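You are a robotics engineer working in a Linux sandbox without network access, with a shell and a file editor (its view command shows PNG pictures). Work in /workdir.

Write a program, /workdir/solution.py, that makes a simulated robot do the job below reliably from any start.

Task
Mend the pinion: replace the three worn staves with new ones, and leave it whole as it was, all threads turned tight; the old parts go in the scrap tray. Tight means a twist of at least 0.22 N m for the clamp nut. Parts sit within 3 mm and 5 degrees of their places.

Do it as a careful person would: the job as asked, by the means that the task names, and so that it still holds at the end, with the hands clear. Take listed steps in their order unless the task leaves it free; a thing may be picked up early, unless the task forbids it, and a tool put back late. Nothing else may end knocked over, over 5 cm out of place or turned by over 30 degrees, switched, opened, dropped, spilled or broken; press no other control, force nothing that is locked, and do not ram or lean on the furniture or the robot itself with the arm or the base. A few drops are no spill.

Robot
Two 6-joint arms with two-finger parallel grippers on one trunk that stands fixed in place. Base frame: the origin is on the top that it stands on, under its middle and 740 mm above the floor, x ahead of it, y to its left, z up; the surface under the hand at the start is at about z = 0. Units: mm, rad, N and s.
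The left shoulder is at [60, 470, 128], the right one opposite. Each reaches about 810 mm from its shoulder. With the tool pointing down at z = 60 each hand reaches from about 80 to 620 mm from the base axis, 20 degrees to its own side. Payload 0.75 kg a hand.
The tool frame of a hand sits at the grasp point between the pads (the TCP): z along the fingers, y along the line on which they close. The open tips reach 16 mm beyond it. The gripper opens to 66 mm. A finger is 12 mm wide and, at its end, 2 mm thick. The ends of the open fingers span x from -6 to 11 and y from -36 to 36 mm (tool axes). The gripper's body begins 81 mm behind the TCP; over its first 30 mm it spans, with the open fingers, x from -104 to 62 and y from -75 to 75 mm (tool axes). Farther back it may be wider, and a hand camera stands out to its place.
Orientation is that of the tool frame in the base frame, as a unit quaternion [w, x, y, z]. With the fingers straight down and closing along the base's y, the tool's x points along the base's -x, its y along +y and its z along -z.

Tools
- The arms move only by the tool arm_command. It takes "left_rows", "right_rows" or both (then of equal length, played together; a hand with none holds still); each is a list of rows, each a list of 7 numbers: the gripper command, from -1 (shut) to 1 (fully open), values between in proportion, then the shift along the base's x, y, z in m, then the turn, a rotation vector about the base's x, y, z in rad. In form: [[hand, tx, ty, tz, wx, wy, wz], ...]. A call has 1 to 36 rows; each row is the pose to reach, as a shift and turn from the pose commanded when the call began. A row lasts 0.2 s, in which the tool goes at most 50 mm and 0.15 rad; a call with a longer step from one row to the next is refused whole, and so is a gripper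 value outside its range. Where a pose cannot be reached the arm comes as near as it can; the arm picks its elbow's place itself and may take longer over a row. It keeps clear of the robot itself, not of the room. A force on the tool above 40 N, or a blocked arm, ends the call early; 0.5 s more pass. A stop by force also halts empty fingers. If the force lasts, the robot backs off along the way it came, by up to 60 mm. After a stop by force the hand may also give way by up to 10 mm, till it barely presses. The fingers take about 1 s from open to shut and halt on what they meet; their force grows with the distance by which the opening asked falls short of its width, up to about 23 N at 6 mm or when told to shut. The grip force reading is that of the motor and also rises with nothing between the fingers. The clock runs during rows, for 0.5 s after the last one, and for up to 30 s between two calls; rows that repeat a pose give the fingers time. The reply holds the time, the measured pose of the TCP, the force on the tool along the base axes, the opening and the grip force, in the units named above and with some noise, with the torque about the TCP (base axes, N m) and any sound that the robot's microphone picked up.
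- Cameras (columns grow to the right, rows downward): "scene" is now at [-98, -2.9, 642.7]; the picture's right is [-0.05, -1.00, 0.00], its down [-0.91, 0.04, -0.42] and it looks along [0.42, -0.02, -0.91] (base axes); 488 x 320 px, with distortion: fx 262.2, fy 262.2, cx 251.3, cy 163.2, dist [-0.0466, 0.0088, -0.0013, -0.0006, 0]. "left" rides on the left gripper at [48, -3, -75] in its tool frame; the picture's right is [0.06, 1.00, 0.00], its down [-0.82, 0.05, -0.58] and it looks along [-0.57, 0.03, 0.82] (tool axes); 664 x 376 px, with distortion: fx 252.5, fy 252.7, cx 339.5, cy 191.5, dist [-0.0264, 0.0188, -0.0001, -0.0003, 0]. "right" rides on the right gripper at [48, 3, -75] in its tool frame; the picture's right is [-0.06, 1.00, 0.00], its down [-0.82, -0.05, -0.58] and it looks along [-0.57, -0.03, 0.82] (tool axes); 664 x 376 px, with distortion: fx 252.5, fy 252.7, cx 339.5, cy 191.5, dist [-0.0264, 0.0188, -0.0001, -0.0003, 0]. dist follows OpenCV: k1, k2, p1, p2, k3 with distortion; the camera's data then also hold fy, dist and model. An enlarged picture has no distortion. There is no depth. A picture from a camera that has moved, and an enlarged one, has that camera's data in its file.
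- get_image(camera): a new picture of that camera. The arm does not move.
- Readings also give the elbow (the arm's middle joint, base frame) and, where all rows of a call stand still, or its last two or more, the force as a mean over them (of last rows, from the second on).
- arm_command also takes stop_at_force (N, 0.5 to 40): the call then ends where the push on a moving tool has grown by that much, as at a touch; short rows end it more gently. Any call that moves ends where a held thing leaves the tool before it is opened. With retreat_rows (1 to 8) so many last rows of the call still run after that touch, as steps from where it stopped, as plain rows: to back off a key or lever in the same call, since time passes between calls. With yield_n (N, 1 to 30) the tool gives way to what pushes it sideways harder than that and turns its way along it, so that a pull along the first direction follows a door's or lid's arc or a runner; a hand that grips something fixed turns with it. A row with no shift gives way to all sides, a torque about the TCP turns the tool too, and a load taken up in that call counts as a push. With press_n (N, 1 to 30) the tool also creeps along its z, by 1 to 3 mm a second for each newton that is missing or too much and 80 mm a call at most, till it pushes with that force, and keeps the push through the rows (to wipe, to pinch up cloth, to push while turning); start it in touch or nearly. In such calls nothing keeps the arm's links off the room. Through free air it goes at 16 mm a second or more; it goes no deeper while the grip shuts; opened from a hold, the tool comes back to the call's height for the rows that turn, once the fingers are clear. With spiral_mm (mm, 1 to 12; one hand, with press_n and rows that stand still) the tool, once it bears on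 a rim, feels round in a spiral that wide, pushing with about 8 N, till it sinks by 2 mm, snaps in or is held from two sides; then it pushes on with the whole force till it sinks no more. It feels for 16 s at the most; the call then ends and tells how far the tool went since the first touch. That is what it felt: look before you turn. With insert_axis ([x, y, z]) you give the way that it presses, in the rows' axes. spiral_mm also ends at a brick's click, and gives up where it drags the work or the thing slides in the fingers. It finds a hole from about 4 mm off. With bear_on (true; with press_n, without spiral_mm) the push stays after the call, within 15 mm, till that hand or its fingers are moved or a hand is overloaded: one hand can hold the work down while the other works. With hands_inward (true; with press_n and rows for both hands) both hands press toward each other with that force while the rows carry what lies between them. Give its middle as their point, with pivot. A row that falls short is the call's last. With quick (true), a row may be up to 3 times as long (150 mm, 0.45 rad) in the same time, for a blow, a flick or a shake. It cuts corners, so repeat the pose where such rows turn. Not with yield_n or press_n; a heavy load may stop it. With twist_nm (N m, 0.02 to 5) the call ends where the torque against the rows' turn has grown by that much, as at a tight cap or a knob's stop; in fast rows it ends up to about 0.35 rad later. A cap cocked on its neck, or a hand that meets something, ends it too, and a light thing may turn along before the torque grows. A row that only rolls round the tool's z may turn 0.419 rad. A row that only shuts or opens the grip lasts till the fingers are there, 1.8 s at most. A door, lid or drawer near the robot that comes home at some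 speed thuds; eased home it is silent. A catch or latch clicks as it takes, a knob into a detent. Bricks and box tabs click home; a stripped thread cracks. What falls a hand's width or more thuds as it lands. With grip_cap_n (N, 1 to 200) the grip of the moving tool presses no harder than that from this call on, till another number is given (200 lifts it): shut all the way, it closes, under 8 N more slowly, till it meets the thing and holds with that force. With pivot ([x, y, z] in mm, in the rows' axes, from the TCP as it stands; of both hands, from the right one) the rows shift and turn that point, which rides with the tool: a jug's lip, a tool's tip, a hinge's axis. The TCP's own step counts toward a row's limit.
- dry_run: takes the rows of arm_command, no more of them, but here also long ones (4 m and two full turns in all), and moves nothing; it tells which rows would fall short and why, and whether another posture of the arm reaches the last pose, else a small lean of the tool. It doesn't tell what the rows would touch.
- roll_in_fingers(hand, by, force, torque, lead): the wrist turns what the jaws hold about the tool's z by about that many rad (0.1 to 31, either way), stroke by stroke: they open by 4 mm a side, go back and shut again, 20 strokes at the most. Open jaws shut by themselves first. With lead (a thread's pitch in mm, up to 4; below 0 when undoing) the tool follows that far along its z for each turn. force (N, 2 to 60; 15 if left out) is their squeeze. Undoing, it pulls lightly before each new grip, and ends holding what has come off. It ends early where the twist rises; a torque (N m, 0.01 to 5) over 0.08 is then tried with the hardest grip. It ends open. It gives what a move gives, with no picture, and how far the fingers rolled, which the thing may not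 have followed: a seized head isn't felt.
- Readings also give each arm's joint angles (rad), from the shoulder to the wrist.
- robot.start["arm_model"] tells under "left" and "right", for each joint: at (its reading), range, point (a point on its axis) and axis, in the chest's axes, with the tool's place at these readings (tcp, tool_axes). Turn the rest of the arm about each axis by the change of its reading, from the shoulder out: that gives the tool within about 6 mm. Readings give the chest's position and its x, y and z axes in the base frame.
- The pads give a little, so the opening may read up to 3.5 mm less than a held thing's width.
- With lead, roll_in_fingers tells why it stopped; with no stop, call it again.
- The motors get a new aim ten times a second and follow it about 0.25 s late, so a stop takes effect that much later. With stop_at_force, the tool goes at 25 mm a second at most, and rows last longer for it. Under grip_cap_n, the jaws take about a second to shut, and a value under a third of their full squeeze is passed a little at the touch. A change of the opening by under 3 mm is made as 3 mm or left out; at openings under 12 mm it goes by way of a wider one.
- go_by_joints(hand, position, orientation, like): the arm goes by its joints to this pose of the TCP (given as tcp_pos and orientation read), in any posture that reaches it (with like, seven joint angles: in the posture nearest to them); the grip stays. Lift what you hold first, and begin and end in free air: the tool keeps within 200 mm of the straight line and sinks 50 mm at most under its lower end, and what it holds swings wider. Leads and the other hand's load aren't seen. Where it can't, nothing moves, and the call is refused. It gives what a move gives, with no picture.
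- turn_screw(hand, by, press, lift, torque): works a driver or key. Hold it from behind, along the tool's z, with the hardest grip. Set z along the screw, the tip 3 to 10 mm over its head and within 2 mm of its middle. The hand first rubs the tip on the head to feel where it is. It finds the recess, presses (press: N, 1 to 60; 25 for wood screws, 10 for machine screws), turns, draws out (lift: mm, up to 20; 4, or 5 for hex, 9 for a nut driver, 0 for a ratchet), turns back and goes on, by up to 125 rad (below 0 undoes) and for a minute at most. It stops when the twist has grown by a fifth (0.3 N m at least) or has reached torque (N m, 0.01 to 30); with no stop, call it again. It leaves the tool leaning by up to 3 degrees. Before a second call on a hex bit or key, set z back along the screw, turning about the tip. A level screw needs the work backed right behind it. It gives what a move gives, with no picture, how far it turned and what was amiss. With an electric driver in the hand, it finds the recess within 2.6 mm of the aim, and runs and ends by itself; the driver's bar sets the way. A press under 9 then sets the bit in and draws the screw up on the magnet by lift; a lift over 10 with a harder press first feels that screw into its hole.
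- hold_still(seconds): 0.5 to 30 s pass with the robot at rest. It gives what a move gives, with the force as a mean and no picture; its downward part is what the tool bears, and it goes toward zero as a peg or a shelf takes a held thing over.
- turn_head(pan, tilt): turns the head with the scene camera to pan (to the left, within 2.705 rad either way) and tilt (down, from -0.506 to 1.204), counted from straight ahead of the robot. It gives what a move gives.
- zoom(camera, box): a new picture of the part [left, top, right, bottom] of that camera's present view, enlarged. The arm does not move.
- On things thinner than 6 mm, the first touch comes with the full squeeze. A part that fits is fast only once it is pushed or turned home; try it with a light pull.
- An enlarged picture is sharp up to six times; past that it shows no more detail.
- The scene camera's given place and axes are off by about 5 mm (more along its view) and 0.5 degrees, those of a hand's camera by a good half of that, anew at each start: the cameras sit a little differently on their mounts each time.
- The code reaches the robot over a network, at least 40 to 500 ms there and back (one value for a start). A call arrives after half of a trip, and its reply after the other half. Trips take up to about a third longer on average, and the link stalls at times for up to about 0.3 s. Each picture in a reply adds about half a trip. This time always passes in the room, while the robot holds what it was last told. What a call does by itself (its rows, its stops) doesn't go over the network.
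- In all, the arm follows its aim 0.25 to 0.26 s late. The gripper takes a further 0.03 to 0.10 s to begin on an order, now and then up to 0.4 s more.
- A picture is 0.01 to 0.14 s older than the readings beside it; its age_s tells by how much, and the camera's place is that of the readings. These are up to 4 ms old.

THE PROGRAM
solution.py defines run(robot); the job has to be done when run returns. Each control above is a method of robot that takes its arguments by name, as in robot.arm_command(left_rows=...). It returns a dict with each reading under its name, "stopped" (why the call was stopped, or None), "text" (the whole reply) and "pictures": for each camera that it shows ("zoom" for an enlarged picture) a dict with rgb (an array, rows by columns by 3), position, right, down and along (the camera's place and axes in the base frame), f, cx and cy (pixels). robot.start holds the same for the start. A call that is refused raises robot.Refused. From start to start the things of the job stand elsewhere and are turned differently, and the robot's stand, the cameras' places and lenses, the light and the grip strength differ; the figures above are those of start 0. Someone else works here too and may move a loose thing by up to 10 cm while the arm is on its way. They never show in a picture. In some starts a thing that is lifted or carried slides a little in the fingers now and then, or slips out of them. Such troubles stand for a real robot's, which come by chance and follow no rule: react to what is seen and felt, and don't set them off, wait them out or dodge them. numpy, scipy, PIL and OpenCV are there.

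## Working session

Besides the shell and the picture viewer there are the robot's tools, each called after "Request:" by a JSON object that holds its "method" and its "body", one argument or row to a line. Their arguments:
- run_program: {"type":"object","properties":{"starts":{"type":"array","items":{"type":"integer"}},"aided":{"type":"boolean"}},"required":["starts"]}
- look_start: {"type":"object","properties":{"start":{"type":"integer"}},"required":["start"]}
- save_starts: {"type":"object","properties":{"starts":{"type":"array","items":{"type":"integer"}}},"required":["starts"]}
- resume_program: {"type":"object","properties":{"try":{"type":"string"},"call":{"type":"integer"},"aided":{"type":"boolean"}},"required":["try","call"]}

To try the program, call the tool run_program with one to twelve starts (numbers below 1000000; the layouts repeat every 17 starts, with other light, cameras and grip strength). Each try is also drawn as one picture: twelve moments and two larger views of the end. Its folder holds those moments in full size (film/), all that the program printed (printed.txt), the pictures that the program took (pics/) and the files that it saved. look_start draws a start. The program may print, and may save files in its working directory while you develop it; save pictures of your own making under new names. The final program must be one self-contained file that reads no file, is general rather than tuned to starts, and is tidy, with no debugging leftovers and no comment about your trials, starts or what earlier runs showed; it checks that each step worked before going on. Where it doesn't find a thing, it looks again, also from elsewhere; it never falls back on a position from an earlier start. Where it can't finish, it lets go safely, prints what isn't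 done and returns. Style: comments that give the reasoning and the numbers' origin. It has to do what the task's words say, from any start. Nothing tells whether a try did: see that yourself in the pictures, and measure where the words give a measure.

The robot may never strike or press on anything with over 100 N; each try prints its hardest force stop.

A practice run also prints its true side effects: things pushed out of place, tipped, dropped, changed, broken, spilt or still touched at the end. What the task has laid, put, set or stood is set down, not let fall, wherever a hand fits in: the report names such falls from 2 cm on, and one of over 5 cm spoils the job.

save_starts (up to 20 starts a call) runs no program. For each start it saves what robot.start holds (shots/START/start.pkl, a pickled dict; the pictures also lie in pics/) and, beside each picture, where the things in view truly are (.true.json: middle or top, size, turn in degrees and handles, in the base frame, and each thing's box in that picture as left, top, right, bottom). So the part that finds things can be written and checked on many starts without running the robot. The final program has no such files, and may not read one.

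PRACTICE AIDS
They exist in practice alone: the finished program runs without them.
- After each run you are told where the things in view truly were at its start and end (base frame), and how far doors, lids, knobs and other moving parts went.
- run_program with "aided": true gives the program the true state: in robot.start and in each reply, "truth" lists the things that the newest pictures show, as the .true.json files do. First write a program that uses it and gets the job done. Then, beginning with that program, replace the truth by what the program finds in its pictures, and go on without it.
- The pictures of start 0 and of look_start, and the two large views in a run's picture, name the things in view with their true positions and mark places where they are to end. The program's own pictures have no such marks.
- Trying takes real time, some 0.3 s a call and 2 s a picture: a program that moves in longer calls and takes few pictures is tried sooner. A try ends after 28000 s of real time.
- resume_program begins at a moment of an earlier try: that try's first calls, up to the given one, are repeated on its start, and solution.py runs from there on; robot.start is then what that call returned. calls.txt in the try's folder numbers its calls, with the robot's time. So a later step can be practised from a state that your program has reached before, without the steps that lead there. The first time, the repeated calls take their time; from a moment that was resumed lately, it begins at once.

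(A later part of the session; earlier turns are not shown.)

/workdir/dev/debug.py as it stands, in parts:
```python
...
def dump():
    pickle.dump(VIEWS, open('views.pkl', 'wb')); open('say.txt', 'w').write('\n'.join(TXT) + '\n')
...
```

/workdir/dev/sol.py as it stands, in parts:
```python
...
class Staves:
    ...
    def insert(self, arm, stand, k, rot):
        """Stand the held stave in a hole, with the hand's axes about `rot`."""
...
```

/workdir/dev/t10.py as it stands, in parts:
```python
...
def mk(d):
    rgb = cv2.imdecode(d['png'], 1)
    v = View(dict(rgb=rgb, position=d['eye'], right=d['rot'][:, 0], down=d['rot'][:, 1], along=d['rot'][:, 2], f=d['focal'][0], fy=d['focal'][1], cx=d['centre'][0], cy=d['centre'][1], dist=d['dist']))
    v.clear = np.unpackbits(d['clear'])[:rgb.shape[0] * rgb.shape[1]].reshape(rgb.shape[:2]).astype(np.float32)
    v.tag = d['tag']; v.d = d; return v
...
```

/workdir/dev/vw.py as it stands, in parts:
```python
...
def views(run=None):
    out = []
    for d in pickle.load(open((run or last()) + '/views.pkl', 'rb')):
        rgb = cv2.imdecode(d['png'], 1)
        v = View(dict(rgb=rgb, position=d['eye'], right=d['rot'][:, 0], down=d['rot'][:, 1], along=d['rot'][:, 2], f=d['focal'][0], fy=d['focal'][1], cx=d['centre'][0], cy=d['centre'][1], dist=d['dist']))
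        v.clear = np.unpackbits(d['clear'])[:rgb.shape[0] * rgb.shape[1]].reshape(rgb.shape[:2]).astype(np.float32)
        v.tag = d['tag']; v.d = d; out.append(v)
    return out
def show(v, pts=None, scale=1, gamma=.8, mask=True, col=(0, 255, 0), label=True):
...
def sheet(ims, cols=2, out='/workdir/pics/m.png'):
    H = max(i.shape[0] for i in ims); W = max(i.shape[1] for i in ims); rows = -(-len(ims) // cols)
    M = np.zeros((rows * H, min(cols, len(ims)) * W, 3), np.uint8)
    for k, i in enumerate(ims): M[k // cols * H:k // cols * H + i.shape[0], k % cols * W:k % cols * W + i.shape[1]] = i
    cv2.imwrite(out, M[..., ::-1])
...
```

```bash
cd /workdir; cat dev/debug.py dev/y1.py dev/build.py; echo ------; cat dev/slips.py dev/y7.py dev/y8.py; cat dev/vw.py; ls dev runs
```

```text
# ---- development only ----
import pickle, traceback, base64
np.set_printoptions(linewidth=220, suppress=True, precision=2)
PNG = True; TXT = []; VIEWS = []; CLOCK = [0, 0]
def say(*a): TXT.append(f'[{CLOCK[0]} {CLOCK[1]:.0f}s] ' + ' '.join(f'{x:.2f}' if isinstance(x, (float, np.floating)) else str(x) for x in a))
def keep(tag, view, **extra):
    ok, png = cv2.imencode('.png', view.rgb.astype(np.uint8)) if PNG else cv2.imencode('.jpg', view.rgb.astype(np.uint8), [1, 93])
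    VIEWS.append(dict(tag=tag, call=CLOCK[0], png=png, eye=view.eye, rot=view.rot, focal=view.focal, centre=view.centre, dist=view.dist,
                      clear=np.packbits(view.clear > .5), **extra))
def dump():
    pickle.dump(VIEWS, open('views.pkl', 'wb')); open('say.txt', 'w').write('\n'.join(TXT) + '\n')
class Spy:
    def __init__(s, robot): s._r = robot; s.start = robot.start; s.Refused = robot.Refused; s.truth = robot.start.get('truth')
    def __getattr__(s, name):
        if name.startswith('_'): raise AttributeError(name)
        def call(**k):
            r = getattr(s._r, name)(**k); CLOCK[0] += 1; CLOCK[1] = r.get('clock', CLOCK[1])
            if 'truth' in r: s.truth = r['truth']
            if r.get('stopped'): say('STOPPED', name, r['stopped'])
            odd = [l for l in r['text'].split('\n') if not any(l.startswith(p) for p in ('clock', 'left_', 'right_', 'chest', 'head', 'left joints', 'right joints', 'taken')) and 'it has an f' not in l]
            if odd: say('TEXT', name, odd)
            return r
        return call
def truth(robot, name): return [t for t in robot.truth if t['name'] == name]
def tell(tag, a):
    p, R = a.target()
    say(tag, a.side[0], 'pos', a.pos, 'defl', a.pos - p, np.degrees(rotvec(a.rot @ R.T)), 'w', a.width, 'f', np.array(a.reply[a.side + '_force']), 't', a.torque, 'j7', a.joints[5])
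def scene_zoom(robot, point, zoom=5, tag='scene'):
    v = View(robot.get_image(camera='scene')['pictures']['scene']) if not hasattr(scene_zoom, 'v') else scene_zoom.v
    scene_zoom.v = v
    z = View(robot.zoom(camera='scene', box=v.box(point, zoom))['pictures']['zoom']); keep(tag, z); return z
def state_save(name, obj):
    class P(pickle.Pickler):
        def persistent_id(s, o): return 'robot' if isinstance(o, Spy) else ('cls:' + o.__name__ if isinstance(o, type) and globals().get(o.__name__) is o and o.__module__ == View.__module__ else None)
        def reducer_override(s, o):
            if type(o).__module__ == View.__module__ and not isinstance(o, (type, Spy)) and hasattr(o, '__dict__') and not callable(o):
                return (object.__new__, (type(o),), o.__dict__)
            return NotImplemented
    P(open(f'state_{name}_{CLOCK[0]}.pkl', 'wb')).dump(obj); say('CHECKPOINT', name)
def state_load(robot, path):
    class U(pickle.Unpickler):
        def persistent_load(s, i): return robot if i == 'robot' else globals()[i[4:]]
    import io, zlib
    return U(io.BytesIO(zlib.decompress(base64.b64decode(STATE)))).load()

import sys as _sys, time as _time
def _caller(d=2):
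    f = _sys._getframe(d)
    while f.f_code.co_name.startswith(('<', '_')) and f.f_back: f = f.f_back
    return f.f_code.co_name + '<' + f.f_back.f_code.co_name
def _report(view, shape, fit, pos, rot, who):
    say('FIT', who, fit.pos, 'moved', fit.pos - pos, np.degrees(rotvec(fit.rot @ rot.T)), f'share {fit.share:.2f} n {fit.count}')
    if VIEWS and VIEWS[-1].get('id') == id(view.rgb) and VIEWS[-1]['call'] == CLOCK[0] and np.allclose(VIEWS[-1]['eye'], view.eye):
        VIEWS[-1]['pts'] = np.vstack([VIEWS[-1]['pts'], posed(view, shape, fit.pos, fit.rot)[:, 0]])
    else: keep(who.split('<')[0], view, pts=posed(view, shape, fit.pos, fit.rot)[:, 0], id=id(view.rgb), prior=(pos, rot), fit=(fit.pos, fit.rot))
_locate = locate; _inside = [0]
def locate(view, shape, pos, rot, *a, **k):
    _inside[0] += 1
    try: fit = _locate(view, shape, pos, rot, *a, **k)
    finally: _inside[0] -= 1
    _report(view, shape, fit, pos, rot, _caller()); return fit
_fit = Fit.__init__
def _init(self, view, shape, pos, rot, *a, **k):
    _fit(self, view, shape, pos, rot, *a, **k)
    if not _inside[0]:
        for v in view: _report(v, shape, self, pos, rot, _caller())
Fit.__init__ = _init
def _trace(cls, name, after):
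    f = getattr(cls, name)
    def _g(self, *a, **k):
        c0 = CLOCK[0]; r = f(self, *a, **k); after(self, a, k, r, CLOCK[0] - c0, _caller()); return r
    _g.__name__ = name
    setattr(cls, name, _g)
def _arm(name):
    def _after(a, args, k, r, n, who):
        if who.split('<')[0] in ('lift', 'lower', 'place', 'touch', 'twist', 'travel', 'ease'): return
        say(f'  {a.side[0]}.{name}', *[x for x in args[:1] if np.ndim(x) == 0], f'({n})', who.split('<')[0], 'pos', a.pos.round(1), 'lag', a.lag().round(1), 'w', a.width, f'tz {a.torque[2]:.2f}', '' if r is None else r)
    _trace(Arm, name, _after)
for _n in ('place', 'lift', 'lower', 'glide', 'roll', 'twist', 'touch', 'fingers', 'jiggle', 'travel', 'ease', 'creep'): _arm(_n)
_trace(Arm, 'calibrate', lambda a, args, k, r, n, who: say('CAL', a.side, r, np.degrees(a.zeros), a.shift, a.eye))
_trace(Staves, 'best_grip', lambda s, args, k, r, n, who: say('GRIP', who.split('<')[0], args[0].side, *(['None'] if r is None else [r[0], 'side', np.degrees(yaw_of(r[1])), 'lean', np.degrees(lean_on(r[1][2]))])))
_trace(Bench, 'free_spot', lambda s, args, k, r, n, who: say('SPOT', r))
_trace(Bench, 'find_oblong', lambda s, args, k, r, n, who: say('OBLONG', args[0], r[0], np.degrees(r[1])))

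_mishap = Trouble.__init__
def _tinit(self, *a): Exception.__init__(self, *a); say('!!', type(self).__name__, *a, _caller())
Trouble.__init__ = _tinit
_attempt = attempt
def attempt(bench, step, *d):
    say('==', step.__name__, *d, f'real {_time.time() - _T0:.0f}')
    OBJ[type(step.__self__).__name__] = step.__self__
    if CHECK and not (bench.out and bench.out.held): state_save(step.__name__ + ''.join(map(str, d)), (bench, OBJ.get('Clamp'), OBJ.get('Staves')))
    return _attempt(bench, step, *d)
_T0 = _time.time(); OBJ = {}; CHECK = True
_trace(Arm, 'see_held', lambda a, args, k, r, n, who: say('HELD', a.held[0], np.degrees(rotvec(upright(-a.held[1][:, 2])))))
#_trace(Arm, 'seize', lambda a, args, k, r, n, who: say('SEIZED', a.held[0], np.degrees(rotvec(upright(-a.held[1][:, 2])))))

_over = Bench.overviews
def _overviews(self):
    for v in _over(self):
        keep('overview', v); yield v
Bench.overviews = _overviews
def main(robot):
    _run(robot)
"""build.py [experiment.py [state.pkl]] -> solution.py"""
import sys, glob, base64, zlib
src = ''.join(open(f).read() for f in sorted(glob.glob('/workdir/dev/src/*.py')))
open('/workdir/dev/sol.py', 'w').write(src)
if len(sys.argv) > 1:
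    src += open('/workdir/dev/debug.py').read()
    if len(sys.argv) > 2:
        src += f'\nSTATE = {base64.b64encode(zlib.compress(open(sys.argv[2], "rb").read()))!r}\nCLOCK[0] = {int(sys.argv[2][:-4].split("_")[-1])}\n'
    else: src += '\nSTATE = None\n'
    src += open(sys.argv[1]).read()
    src += '''
_run = run
def run(robot):
    try: main(Spy(robot))
    except Exception: say(traceback.format_exc()); print(traceback.format_exc()[-200:])
    finally: dump()
'''
compile(src, 'solution.py', 'exec')
open('/workdir/solution.py', 'w').write(src)
------

RNG = None; SLIPS = [0]
def emulate_slip(arm):
    SLIPS[0] += 1
    arm.opening = arm.width + 6; arm.play([arm.aim] * 4)
    arm.opening = 0; arm.play([arm.aim] * 7)
    raise Mishap('emulated slip did not empty the hand')
def slips_on(robot, chance=0.6, most=5, heights=(14, 20, 30), sides=(0, 5, 6, 7, 8, 20), who=('draw',)):
    global RNG
    RNG = np.random.default_rng(int(abs(robot.start['left_tcp_pos'][0] * robot.start['right_tcp_pos'][1]) * 100))
    _lift = Arm.lift; last = [False]
    def lift(self, by, step=10.0):
        if self.held and _sys._getframe(1).f_code.co_name in who and by > 15:
            if SLIPS[0] < most and not last[0] and RNG.random() < chance:
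                last[0] = True
                h, s = RNG.choice(heights), RNG.choice(sides)
                _lift(self, h, step)
                p, r = self.target(); self.glide(p + s * heading(RNG.uniform(0, 6.3)), r, 4)
                say('!! SLIP', h, s); emulate_slip(self)
            last[0] = False
        return _lift(self, by, step)
    Arm.lift = lift

RNG = None; SLIPS = [0]
def emulate_slip(arm):
    SLIPS[0] += 1
    arm.opening = arm.width + 6; arm.play([arm.aim] * 4)
    arm.opening = 0; arm.play([arm.aim] * 7)
    raise Mishap('emulated slip did not empty the hand')
def slips_on(robot, chance=0.6, most=5, heights=(14, 20, 30), sides=(0, 5, 6, 7, 8, 20), who=('draw',)):
    global RNG
    RNG = np.random.default_rng(int(abs(robot.start['left_tcp_pos'][0] * robot.start['right_tcp_pos'][1]) * 100))
    _lift = Arm.lift; last = [False]
    def lift(self, by, step=10.0):
        if self.held and _sys._getframe(1).f_code.co_name in who and by > 15:
            if SLIPS[0] < most and not last[0] and RNG.random() < chance:
                last[0] = True
                h, s = RNG.choice(heights), RNG.choice(sides)
                _lift(self, h, step)
                p, r = self.target(); self.glide(p + s * heading(RNG.uniform(0, 6.3)), r, 4)
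                say('!! SLIP', h, s); emulate_slip(self)
            last[0] = False
        return _lift(self, by, step)
    Arm.lift = lift
def see_fallen(self, place):
    b = self.bench; robot = b.robot
    arm = b.nearest(place); arm.opening = WIDEST
    floor = SEAT_Z if gap(place, self.cage.pos) < DISC_R else 0
    vs = []; seen = {}
    for side in (0, 1.3, -1.3):
        v = b.look_down(arm, at_height(place, floor + 30), b.facing(arm, place) + side, 260, lean=0.3)
        vs.append(v)
        for t in robot.truth:
            if t['name'] in ('pale stave', 'worn stave'): seen[tuple(t['centre'])] = t
        keep('fallen', v, truth=robot.truth, place=place, cage=(self.cage.pos, self.cage.rot, set(self.cage.filled)), rack=(self.rack.pos, self.rack.rot, set(self.rack.filled)), tray=self.tray, side=arm.side)
    off = b.centre - np.array([round((b.centre[0] - 145) / 50) * 50 + 145, round((b.centre[1] - 40) / 50) * 50 + 40, 0])
    known = [s.foot(k) + 48 * Z for s in (self.cage, self.rack) if s.pos is not None for k in s.filled]
    for t in seen.values():
        c = np.array(t['centre']) + off
        if gap(c, place) < 80 and all(np.linalg.norm(c - k) > 9 for k in known) and gap(c, self.tray[0]) > 80 and (self.rack.pos is not None or t['name'] == 'worn stave'):
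            tilt = np.radians(t['tilt'])
            fit = max((locate(v, middle_shape, c, turn(tilt * Y), [3, 3, 2, .03, .03, .1], 6, np.arange(48) * np.pi / 24 if tilt > .05 else (0.,)) for v in vs), key=lambda f: f.count)
            say('FALLEN', t['name'], c, t['tilt'], fit.pos, fit.rot[:, 2]); VIEWS[-1]['lost'] = (c, fit.rot[:, 2])
            return fit.pos, fit.rot[:, 2]
    say('FALLEN none at', place)
Staves.see_fallen = see_fallen
def main(robot):
    slips_on(robot)
    b = Bench(robot)
    for what in mend(b):
        if 'top disc is not back' in what: break
    b.use(None)

def record(robot, b, name):
    b.out.wait(2.0); come_clear(b.out)
    v = next(b.overviews())
    t = [x for x in robot.truth if name in x['name']]
    say('DROPPED', name, [(x['name'], x['centre'], x['tilt'], x['yaw']) for x in t], [(x['centre'], x['tilt']) for x in robot.truth if 'stave' in x['name'] and x['tilt'] > 1])
    VIEWS[-1].update(truth=robot.truth, name=name, left_at=b.arms[0].left_at if b.arms[0].left_at is not None else b.arms[1].left_at, things=dict(b.things), pinion=b.centre)
    if not t: return None
    off = b.centre - np.array([round((b.centre[0] - 145) / 50) * 50 + 145, round((b.centre[1] - 40) / 50) * 50 + 40, 0])
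    c = np.array(t[0]['centre']) + off
    if b.in_reach(b.nearest(c), c):
        for i, v in enumerate(b.look_round(c)):
            keep('lost', v, truth=robot.truth, name=name, place=c)
            if i == 1: break
        arm = b.nearest(c)
        keep('lost', b.look_down(arm, c, b.facing(arm, c), *((130, 2.0) if name == 'nut' else (190, None))), truth=robot.truth, name=name, place=c)
    return t[0]
def main(robot):
    rng = np.random.default_rng(int(abs(robot.start['left_tcp_pos'][0] * robot.start['right_tcp_pos'][1]) * 100))
    b = Bench(robot); b.survey(); c = Clamp(b); arm = c.arm
    class Dropped(Exception): pass
    def drop(self, arm, spot):
        arm.lift(LOADED_Z - arm.pos[2])
        p, r = arm.target(); share = rng.uniform(.1, 1)
        goal = at_height(p + (spot - p) * share, p[2])
        goals = arm.line(*arm.within_reach(goal, r), 25)
        aims = [arm.aim_for(g) for g in goals]
        if len(aims) > 2: arm.play(aims[:-2])
        say('DROP at', goal, 'from centre', gap(goal, b.centre))
        arm.left_at = goal - 25 * Z; arm.held = None; arm.opening = WIDEST; arm.learn(-arm.bias)
        arm.play(aims[-2:] + aims[-1:] * 2); arm.goal = goals[-1]
        raise Dropped
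    Bench.set_down = drop
    try: attempt(b, c.nut_off)
    except Dropped: pass
    t = record(robot, b, 'nut')
    if t and t['centre'][2] > 100: return
    try: attempt(b, c.disc_off)
    except Dropped: pass
    t = record(robot, b, 'disc')
    b.use(None)
import sys, glob, pickle
sys.path.insert(0, '/workdir/dev')
from sol import *
np.set_printoptions(linewidth=200, suppress=True, precision=2)
def last(k=-1): return sorted(glob.glob('/workdir/runs/*'))[k]
def views(run=None):
    out = []
    for d in pickle.load(open((run or last()) + '/views.pkl', 'rb')):
        rgb = cv2.imdecode(d['png'], 1)
        v = View(dict(rgb=rgb, position=d['eye'], right=d['rot'][:, 0], down=d['rot'][:, 1], along=d['rot'][:, 2], f=d['focal'][0], fy=d['focal'][1], cx=d['centre'][0], cy=d['centre'][1], dist=d['dist']))
        v.clear = np.unpackbits(d['clear'])[:rgb.shape[0] * rgb.shape[1]].reshape(rgb.shape[:2]).astype(np.float32)
        v.tag = d['tag']; v.d = d; out.append(v)
    return out
def show(v, pts=None, scale=1, gamma=.8, mask=True, col=(0, 255, 0), label=True):
    im = (255 * (v.rgb / 255) ** gamma).astype(np.uint8)
    if mask:
        e = cv2.morphologyEx((v.clear > .5).astype(np.uint8), cv2.MORPH_GRADIENT, np.ones((2, 2))) > 0; im[e] = (0, 160, 255)
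    im = cv2.resize(im, None, fx=scale, fy=scale, interpolation=cv2.INTER_CUBIC if scale > 1 else cv2.INTER_AREA)
    if pts is not None:
        if pts.ndim == 3: pts = pts[:, 0]
        for u in v.pixels(pts):
            if np.all(np.abs(u) < 5000): cv2.circle(im, tuple(int(((x + .5) * scale - .5) * 16) for x in u), 12, col, -1, cv2.LINE_AA, 4)
    if label and hasattr(v, 'tag'): cv2.putText(im, f"{v.tag} {v.d['call']}", (4, 14), 0, .5, (255, 255, 255), 1, cv2.LINE_AA)
    return im
def sheet(ims, cols=2, out='/workdir/pics/m.png'):
    H = max(i.shape[0] for i in ims); W = max(i.shape[1] for i in ims); rows = -(-len(ims) // cols)
    M = np.zeros((rows * H, min(cols, len(ims)) * W, 3), np.uint8)
    for k, i in enumerate(ims): M[k // cols * H:k // cols * H + i.shape[0], k % cols * W:k % cols * W + i.shape[1]] = i
    cv2.imwrite(out, M[..., ::-1])
def load_state(path):
    import sol
    class U(pickle.Unpickler):
        def persistent_load(s, i): return None if i == 'robot' else getattr(sol, i[4:])
    return U(open(path, 'rb')).load()
if __name__ == '__main__':
    # vw.py run cols scale tagprefix...
    run = last() if sys.argv[1] == '-' else sys.argv[1]
    V = [v for v in views(run) if len(sys.argv) < 5 or any(v.tag.startswith(t) or str(v.d['call']) == t for t in sys.argv[4:])]
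    sheet([show(v, v.d.get('pts'), float(sys.argv[3])) for v in V], int(sys.argv[2])); print([(v.tag, v.d['call']) for v in V])
dev:
a1.py
a2.py
a3.py
a4.py
a5.py
a6.py
a7.py
build.py
debug.py
e1.py
e2.py
e3.py
e4.py
e5.py
ed.py
lib0.py
lib1.py
m1.py
poses.pkl
slips.py
sol.py
src
src_022
src_029
t1.py
t10.py
t11.py
t12.py
t13.py
t14.py
t15.py
t16.py
t2.py
t3.py
t4.py
t5.py
t6.py
t7.py
t8.py
t9.py
vis0.py
vw.py
x1.py
x2.py
x3.py
x4.py
x5.py
x6.py
x7.py
x8.py
y1.py
y2.py
y3.py
y4.py
y5.py
y6.py
y7.py
y8.py

runs:
002_start1
003_start0
004_start0
005_start0
005_start1
005_start11
006_start0
007_start0
008_start0
010_start0
011_start0
012_start0
013_start0
014_start0
015_start0
016_start0
017_start0
018_start0
019_start0
020_start0
021_start0
021_start1
021_start2
021_start3
022_start0
022_start1
022_start2
023_start0
023_start1
023_start2
023_start3
023_start4
023_start5
023_start6
023_start7
024_start0
024_start1
024_start2
024_start3
024_start4
025_start0
025_start1
025_start3
026_start1
026_start3
027_start10
027_start12
027_start13
027_start14
027_start15
027_start16
027_start4
027_start5
027_start6
027_start7
027_start8
027_start9
028_start0
029_start0
029_start1
029_start14
029_start16
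029_start2
029_start4
029_start7
029_start9
030_start0
030_start1
030_start13
030_start14
030_start16
030_start2
030_start8
030_start9
031_start17
031_start18
031_start19
031_start20
031_start21
031_start22
031_start23
031_start24
031_start25
031_start26
```

```bash
cd /workdir; python3 - <<'E'
import json,glob
for n in range(17):
    f=glob.glob(f'shots/{n}/pics/*scene*.true.json') or glob.glob(f'shots/{n}/*scene*.true.json')
    t=json.load(open(f[0]))
    t=t if isinstance(t,list) else t.get('things',t)
    d={x['name']:x for x in t}
    s=''
    for k in ('top disc','lantern leaflet','scrap tray','stave rack'):
        if k in d: s+=f" | {k[:7]} {[round(v) for v in d[k]['centre']]} yaw {d[k]['yaw']:.0f}"
    print(n,s)
print(d['lantern leaflet'])
E
ls shots/0 shots/0/pics
```

```text
0  | top dis [195, 40, 133] yaw -90 | lantern [459, -210, 133] yaw -90 | scrap t [234, -188, 18] yaw -118 | stave r [294, 273, 8] yaw -94
1  | top dis [245, -10, 133] yaw -90 | lantern [510, -273, 133] yaw -101 | scrap t [218, -265, 18] yaw -106 | stave r [384, 223, 8] yaw -108
2  | top dis [145, 40, 133] yaw -90 | lantern [401, -137, 133] yaw -96 | stave r [128, 277, 8] yaw -83
3  | top dis [195, 40, 133] yaw -90 | lantern [511, -145, 133] yaw -87 | scrap t [164, -217, 18] yaw -60 | stave r [349, 247, 8] yaw -95
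4  | top dis [245, 40, 133] yaw -90 | lantern [536, -228, 133] yaw -100 | scrap t [289, -172, 18] yaw -59 | stave r [407, 220, 8] yaw -59
5  | top dis [245, -10, 133] yaw -90 | lantern [544, -191, 133] yaw -91 | scrap t [300, -205, 18] yaw -105 | stave r [174, 275, 8] yaw -111
6  | top dis [195, 40, 133] yaw -90 | lantern [453, -101, 133] yaw -91 | scrap t [213, -235, 18] yaw -75 | stave r [137, 274, 8] yaw -68
7  | top dis [195, 40, 133] yaw -90 | lantern [474, -215, 133] yaw -94 | scrap t [253, -251, 18] yaw -74 | stave r [157, 250, 8] yaw -55
8  | top dis [245, 40, 133] yaw -90 | scrap t [221, -259, 18] yaw -113 | stave r [134, 170, 8] yaw -89
9  | top dis [295, -10, 133] yaw -90 | lantern [582, -183, 133] yaw -88 | scrap t [257, -291, 18] yaw -88 | stave r [204, 234, 8] yaw -114
10  | top dis [195, 40, 133] yaw -90 | lantern [501, -204, 133] yaw -92 | scrap t [197, -220, 18] yaw -103 | stave r [277, 257, 8] yaw -103
11  | top dis [245, -10, 133] yaw -90 | lantern [493, -291, 133] yaw -90 | scrap t [294, -250, 18] yaw -86 | stave r [263, 296, 8] yaw -103
12  | top dis [295, 40, 133] yaw -90 | lantern [551, -229, 133] yaw -90 | scrap t [275, -242, 18] yaw -61 | stave r [233, 288, 8] yaw -81
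13  | top dis [195, 40, 133] yaw -90 | lantern [482, -146, 133] yaw -91 | scrap t [265, -191, 18] yaw -59 | stave r [355, 272, 8] yaw -118
14  | top dis [295, 40, 133] yaw -90 | scrap t [266, -213, 18] yaw -80 | stave r [209, 216, 8] yaw -98
15  | top dis [195, 40, 133] yaw -90 | lantern [443, -132, 133] yaw -85 | stave r [85, 178, 8] yaw -85
16  | top dis [295, -60, 133] yaw -90 | lantern [545, -263, 133] yaw -86 | scrap t [227, -260, 18] yaw -126 | stave r [191, 230, 8] yaw -80
{'name': 'lantern leaflet', 'centre': [545.0, -263.0, 133.0], 'size': [420.0, 193.0, 265.0], 'yaw': -86.0, 'tilt': 0, 'foot_top_z': [0.0, 265.0], 'box': [262, 4, 422, 120]}
shots/0:
pics
start.pkl

shots/0/pics:
000_left.json
000_left.png
000_left.true.json
000_right.json
000_right.png
000_right.true.json
000_scene.json
000_scene.png
000_scene.true.json
```

```bash
cd /workdir; python3 - <<'E'
import sys; sys.path.insert(0,'dev')
from vw import *
ims=[]
for r in ['031_start17','031_start18','031_start19','031_start26','027_start16','027_start14']:
    V=[v for v in views('runs/'+r) if v.tag=='overview']
    if V: ims.append(show(V[0],scale=1.4,mask=False))
sheet(ims,2)
E
```

```text
(no output)
```

View /workdir/pics/m.png

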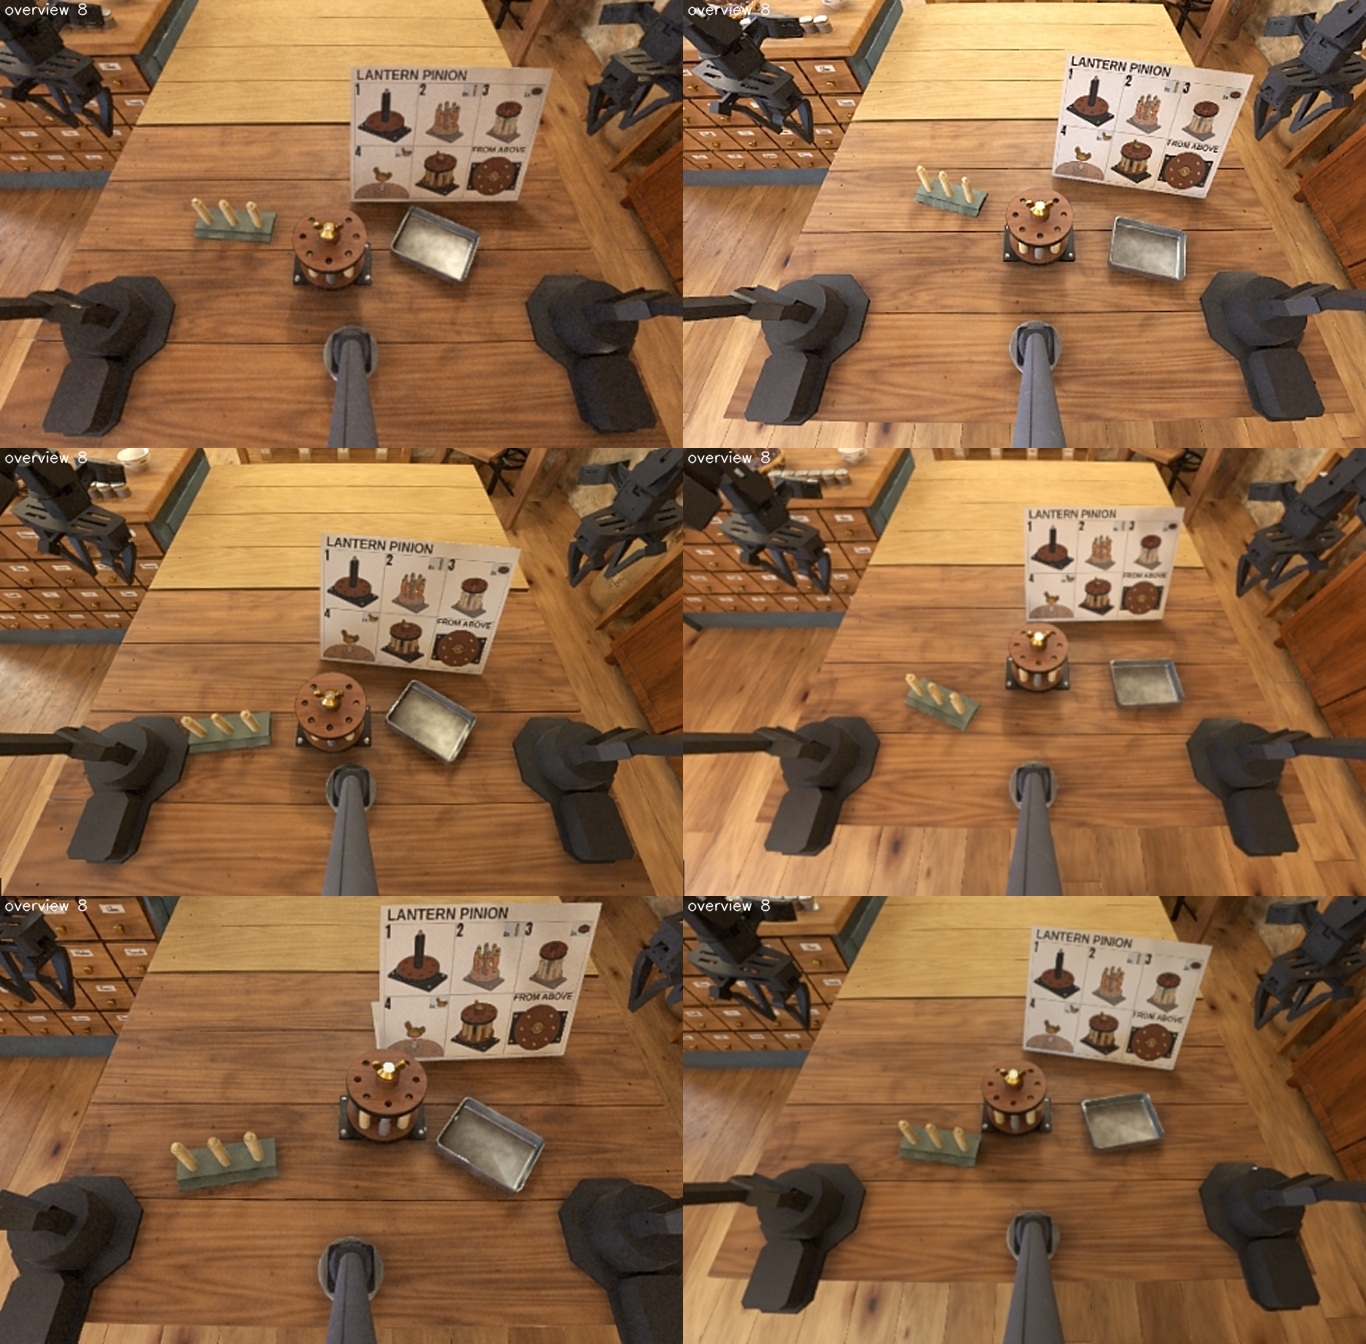

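```bash
cd /workdir; cat dev/t10.py | head -50; grep -h "SPOT" runs/027_*/say.txt /dev/null | head -3; for r in runs/027_* runs/031_* runs/022_*; do echo -n "$r: "; grep -h SPOT $r/say.txt | awk '{for(i=4;i<=NF;i++) printf "%s ", $i; printf " | "}'; echo; done
```

```text
import sys; sys.path.insert(0,'/workdir/dev')
from vw import *
from multiprocessing import Pool
def mk(d):
    rgb = cv2.imdecode(d['png'], 1)
    v = View(dict(rgb=rgb, position=d['eye'], right=d['rot'][:, 0], down=d['rot'][:, 1], along=d['rot'][:, 2], f=d['focal'][0], fy=d['focal'][1], cx=d['centre'][0], cy=d['centre'][1], dist=d['dist']))
    v.clear = np.unpackbits(d['clear'])[:rgb.shape[0] * rgb.shape[1]].reshape(rgb.shape[:2]).astype(np.float32)
    v.tag = d['tag']; v.d = d; return v
def one(item):
    run, d = item
    v = mk(d); pos, rot = d['prior']
    ext = (d['pts'] - d['fit'][0]) @ d['fit'][1]
    r = np.hypot(ext[:, 0], ext[:, 1]).max()
    name, base = ('stave', stave_shape) if r < 22 else ('nut', nut_shape) if r < 50 else ('disc', bare_disc_shape)
    point = np.array([0, 0, {'stave': 79, 'nut': 13, 'disc': 28}[name]], float)
    for _ in range(3):   # recover the pivot from the stored outline
        e = posed(v, about(base, point), *d['fit'])[:, 0]
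        from scipy.spatial import cKDTree
        for _ in range(10):
            e = posed(v, about(base, point), *d['fit'])[:, 0]
            dist, i = cKDTree(e).query(d['pts']); point = point - np.mean(d['pts'] - e[i], 0) @ d['fit'][1]
    shape = about(base, point)
    down = -rot[:, 2]
    f = locate(v, shape, PADS + 6 * down, rot, [2, 1, 3, 0.02, 0.012, 0.02], 18, (0.0,), Y, (X, Z))
    old = d['fit']
    return run, d['call'], name, v.focal[0], np.degrees(lean_on(rot[:, 2])), rot.T @ (f.pos - PADS), np.degrees(rotvec(f.rot @ rot.T)), f.share, f.count, np.linalg.norm(f.pos - f.rot @ point - old[0] + old[1] @ point)
if __name__ == '__main__':
    H = pickle.load(open('/tmp/held.pkl', 'rb'))
    R = [r for r in Pool(2).map(one, H) if r]
    for n in ('stave', 'nut', 'disc'):
        Q = [r for r in R if r[2] == n]
        print(n, len(Q), np.percentile([r[7] for r in Q], [0, 5, 50]), np.percentile([r[9] for r in Q], [50, 90]))
    for r in R:
        if r[9] > 1 or r[7] < .68 or abs(r[6][1]) > 2: print(*[f'{x:.2f}' if isinstance(x, float) else x for x in r])
[28 70s] SPOT [104. 240.   0.]
[29 70s] SPOT [374.  96.   0.]
[28 61s] SPOT [437. 213.   0.]
runs/027_start10: [104. 240. 0.]  | [374. 96. 0.]  | 
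runs/027_start12: [437. 213. 0.]  | [122. 132. 0.]  | 
runs/027_start13: [140. 249. 0.]  | [455. 159. 0.]  | 
runs/027_start14: [428. 231. 0.]  | [ 86. 150. 0.]  | 
runs/027_start15: [356. 195. 0.]  | [203. 312. 0.]  | [203. 312. 0.]  | [203. 312. 0.]  | [203. 312. 0.]  | 
runs/027_start16: [ 77. -165. 0.]  | [ 365. -372. 0.]  | 
runs/027_start4: [ 77. 186. 0.]  | [239. 276. 0.]  | 
runs/027_start5: [ 122. -192. 0.]  | [ 239. -372. 0.]  | 
runs/027_start6: [329. 231. 0.]  | [518. 222. 0.]  | 
runs/027_start7: [365. 195. 0.]  | [ 68. 177. 0.]  | 
runs/027_start8: [293. 258. 0.]  | [446. 141. 0.]  | 
runs/027_start9: [ 104. -156. 0.]  | [ 410. -156. 0.]  | 
runs/031_start17: [ 82. 240. 0.]  | [388. 132. 0.]  | [ 82. 240. 0.]  | 
runs/031_start18: [ 64. -174. 0.]  | [ 361. -138. 0.]  | [ 64. -174. 0.]  | 
runs/031_start19: [307. 213. 0.]  | [253. 393. 0.]  | [316. 204. 0.]  | 
runs/031_start20: [136. 249. 0.]  | [253. 393. 0.]  | [ 64. 213. 0.]  | 
runs/031_start21: [208. 258. 0.]  | [ 64. 159. 0.]  | [208. 258. 0.]  | 
runs/031_start22: [ 82. -174. 0.]  | [ 244. -390. 0.]  | [ 82. -174. 0.]  | 
runs/031_start23: [325. 240. 0.]  | [ 64. 159. 0.]  | [325. 240. 0.]  | 
runs/031_start24: [370. 213. 0.]  | [ 64. 177. 0.]  | [370. 213. 0.]  | [ 64. 177. 0.]  | 
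runs/031_start25: [316. 258. 0.]  | [469. 150. 0.]  | [307. 267. 0.]  | 
runs/031_start26: [ 82. -174. 0.]  | [ 397. -165. 0.]  | [ 82. -174. 0.]  | [ 82. -174. 0.]  | 
runs/022_start0: [122. 258. 0.]  | [383. 123. 0.]  | 
runs/022_start1: [ 68. -165. 0.]  | [ 356. -147. 0.]  | [ 356. -147. 0.]  | [ 356. -147. 0.]  | 
runs/022_start2: [311. 195. 0.]  | [257. 375. 0.]  | 
```

```bash
cd /workdir; python3 - <<'E'
import sys; sys.path.insert(0,'dev')
from vw import *
L=[]
for r in sorted(glob.glob('runs/031_*')):
    for d in pickle.load(open(r+'/views.pkl','rb')):
        if d['tag']=='lost' or (d['tag']=='overview' and 'name' in d): L.append((r,d))
pickle.dump(L,open('/tmp/lost.pkl','wb'))
from t10 import mk
ims=[]
for r,d in L:
    if d['tag']=='lost' and d['name']=='nut':
        t=[x for x in d['truth'] if 'nut' in x['name']]
        print(r,d['call'],round(d['focal'][0]),d['place'].round(),[(x['centre'],x['tilt'],x['yaw']) for x in t])
        if d['focal'][0]>300 or len(ims)%2==0: ims.append(show(mk(d),scale=.5))
sheet(ims,4)
E
grep -h "lost its hold\|hold" runs/*/say.txt | head; grep -h -A3 "!! Mishap" runs/027_start15/say.txt | cut -c1-200 | head -20
```

```text
runs/031_start17 132 252 [371.  24.   9.] [([379.0, 22.0, 9.0], 123, -168.0)]
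runs/031_start17 134 252 [371.  24.   9.] [([379.0, 22.0, 9.0], 123, -168.0)]
runs/031_start17 136 500 [371.  24.   9.] [([379.0, 23.0, 9.0], 123, -167.0)]
runs/031_start18 119 252 [ 357. -133.   13.] [([362.0, -134.0, 13.0], 0, -129.0)]
runs/031_start18 121 252 [ 357. -133.   13.] [([362.0, -134.0, 13.0], 0, -129.0)]
runs/031_start18 123 501 [ 357. -133.   13.] [([362.0, -134.0, 13.0], 0, -129.0)]
runs/031_start19 134 252 [235. 318.  13.] [([234.0, 316.0, 13.0], 0, -20.0)]
runs/031_start19 136 252 [235. 318.  13.] [([234.0, 316.0, 13.0], 0, -20.0)]
runs/031_start19 138 500 [235. 318.  13.] [([234.0, 316.0, 13.0], 0, -20.0)]
runs/031_start20 129 252 [222. 189.  13.] [([218.0, 194.0, 13.0], 0, -14.0)]
runs/031_start20 131 252 [222. 189.  13.] [([218.0, 194.0, 13.0], 0, -14.0)]
runs/031_start20 133 500 [222. 189.  13.] [([218.0, 194.0, 13.0], 0, -14.0)]
runs/031_start21 128 252 [135. 114.  13.] [([134.0, 116.0, 13.0], 0, -12.0)]
runs/031_start21 130 252 [135. 114.  13.] [([134.0, 116.0, 13.0], 0, -12.0)]
runs/031_start21 132 500 [135. 114.  13.] [([134.0, 116.0, 13.0], 0, -12.0)]
runs/031_start22 114 252 [ 243. -251.   17.] [([246.0, -245.0, 17.0], 0, -129.0)]
runs/031_start22 116 252 [ 243. -251.   17.] [([246.0, -245.0, 17.0], 0, -129.0)]
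runs/031_start22 118 500 [ 243. -251.   17.] [([246.0, -245.0, 17.0], 0, -129.0)]
runs/031_start23 123 252 [131. 120.  13.] [([138.0, 117.0, 13.0], 113, -34.0)]
runs/031_start23 125 252 [131. 120.  13.] [([138.0, 117.0, 13.0], 113, -34.0)]
runs/031_start23 127 500 [131. 120.  13.] [([138.0, 117.0, 13.0], 113, -34.0)]
runs/031_start24 136 252 [272.  99.   9.] [([271.0, 97.0, 9.0], 123, -143.0)]
runs/031_start24 138 252 [272.  99.   9.] [([271.0, 97.0, 9.0], 123, -143.0)]
runs/031_start25 137 252 [411. 169.  13.] [([409.0, 163.0, 13.0], 0, -134.0)]
runs/031_start25 139 252 [411. 169.  13.] [([409.0, 163.0, 13.0], 0, -134.0)]
runs/031_start25 141 500 [411. 169.  13.] [([409.0, 163.0, 13.0], 0, -134.0)]
runs/031_start26 143 252 [ 363. -107.   13.] [([369.0, -109.0, 13.0], 0, 26.0)]
runs/031_start26 145 252 [ 363. -107.   13.] [([369.0, -109.0, 13.0], 0, 26.0)]
runs/031_start26 147 500 [ 363. -107.   13.] [([369.0, -109.0, 13.0], 0, 26.0)]
  hold 3.6 e [ 0.8  0.9 -9.2] lag [  2.6 -12.5 -16.    0.2   0.9  -3.1] f [-0.95  3.17 -3.3 ] tau [0.07 0.73 1.21 0.1  0.34 0.04]
  hold 4.7 e [ 0.4  0.5 -9.2] lag [  1.8 -13.2 -14.7  -0.2   0.8  -3.1] f [-0.83  2.67 -3.31] tau [-0.32  1.07  1.7  -0.16  0.53  0.03]
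  hold 7.4 e [ 0.4  0.4 -8.7] lag [  1.3 -12.6 -14.1   0.    1.   -3.1] f [-0.66  2.5  -2.69] tau [-0.11  0.42  0.98 -0.04  0.42  0.02]
  hold 16.0 e [ 0.6  0.1 -7.5] lag [  0.9 -12.1 -10.9   1.8   0.8  -1.1] f [-0.29  1.6  -1.84] tau [-0.17  0.24  0.52 -0.06  0.17  0.03]
  hold 36.6 e [ 0.4 -0.1 -6.8] lag [ -0.4 -10.9  -9.4   2.2   0.9  -1.1] f [-0.06  0.43 -0.74] tau [-0.24  0.24  0.22 -0.13 -0.01  0.03]
  hold 38.8 e [ 0.8 -0.8 -8.3] lag [  0.7 -21.3  -1.8   1.7  -3.6  -1.1] f [ 2.42 -6.34  2.06] tau [ 0.11  0.09 -1.89  0.09 -1.32  0.02]
  hold 40.0 e [ 0.7 -0.7 -8.3] lag [  0.6 -21.2  -2.    1.7  -3.8  -1.1] f [ 2.05 -6.25  2.2 ] tau [-0.09  0.13 -1.6  -0.05 -1.16  0.  ]
  hold 42.6 e [ 0.6 -0.5 -8.3] lag [  0.6 -19.7  -3.7   1.6  -3.3  -1.1] f [ 1.92 -6.03  1.69] tau [-0.02  0.01 -1.58  0.03 -1.08  0.03]
  hold 51.2 e [ 0.2  0.  -8.2] lag [ -0.6 -18.5  -5.    2.1  -3.7  -1.1] f [ 1.5  -4.54  1.25] tau [-0.03  0.24 -0.83  0.01 -0.66 -0.  ]
  hold 71.9 e [ 0.1  0.5 -7.4] lag [ -0.6 -14.8  -6.8   2.1  -3.3  -1.1] f [ 0.91 -2.76  0.43] tau [ 0.12  0.15 -0.29  0.07 -0.31  0.01]
[121 375s] !! Mishap the left arm was stopped: stopped in row 6 (left hand): the held thing left the tool; the commanded pose is now the measured one play<follow
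[122 378s]   l.fingers 26.00 (1) come_clear pos [200.2  35.3 214.4] lag [-0.2  0.9 11.9] w 25.90 tz -0.03 
[123 381s]   l.glide (1) come_clear pos [200.3  36.2 243.6] lag [-0.   1.8 11.1] w 25.90 tz -0.02 
[126 388s]   l.travel (3) use pos [289.3 399.2 321.9] lag [-0.7 -0.8  1.9] w 25.90 tz 0.10 
--
[136 415s] !! Mishap the left arm was stopped: stopped in row 7 (left hand): the held thing left the tool; the commanded pose is now the measured one play<follow
[137 418s]   l.fingers 26.00 (1) come_clear pos [201.4  31.6 189.3] lag [ 0.5 -1.2 11.8] w 25.90 tz 0.01 
[138 421s]   l.glide (1) come_clear pos [201.3  32.8 217.6] lag [ 0.4 -0.  10.1] w 25.90 tz 0.00 
[141 429s]   l.travel (3) use pos [288.4 399.2 320.6] lag [-1.6 -0.8  0.6] w 25.90 tz 0.04 
--
[151 456s] !! Mishap the left arm was stopped: stopped in row 6 (left hand): the held thing left the tool; the commanded pose is now the measured one play<follow
[152 458s]   l.fingers 26.00 (1) come_clear pos [208.1  27.4 189.4] lag [ 6.8 -2.9 12.3] w 25.60 tz 0.05 
[153 461s]   l.glide (1) come_clear pos [203.5  30.  211.1] lag [ 2.1 -0.4  4. ] w 25.90 tz 0.04 
[156 469s]   l.travel (3) use pos [287.7 399.9 320.4] lag [-2.3 -0.1  0.4] w 25.90 tz 0.08 
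```

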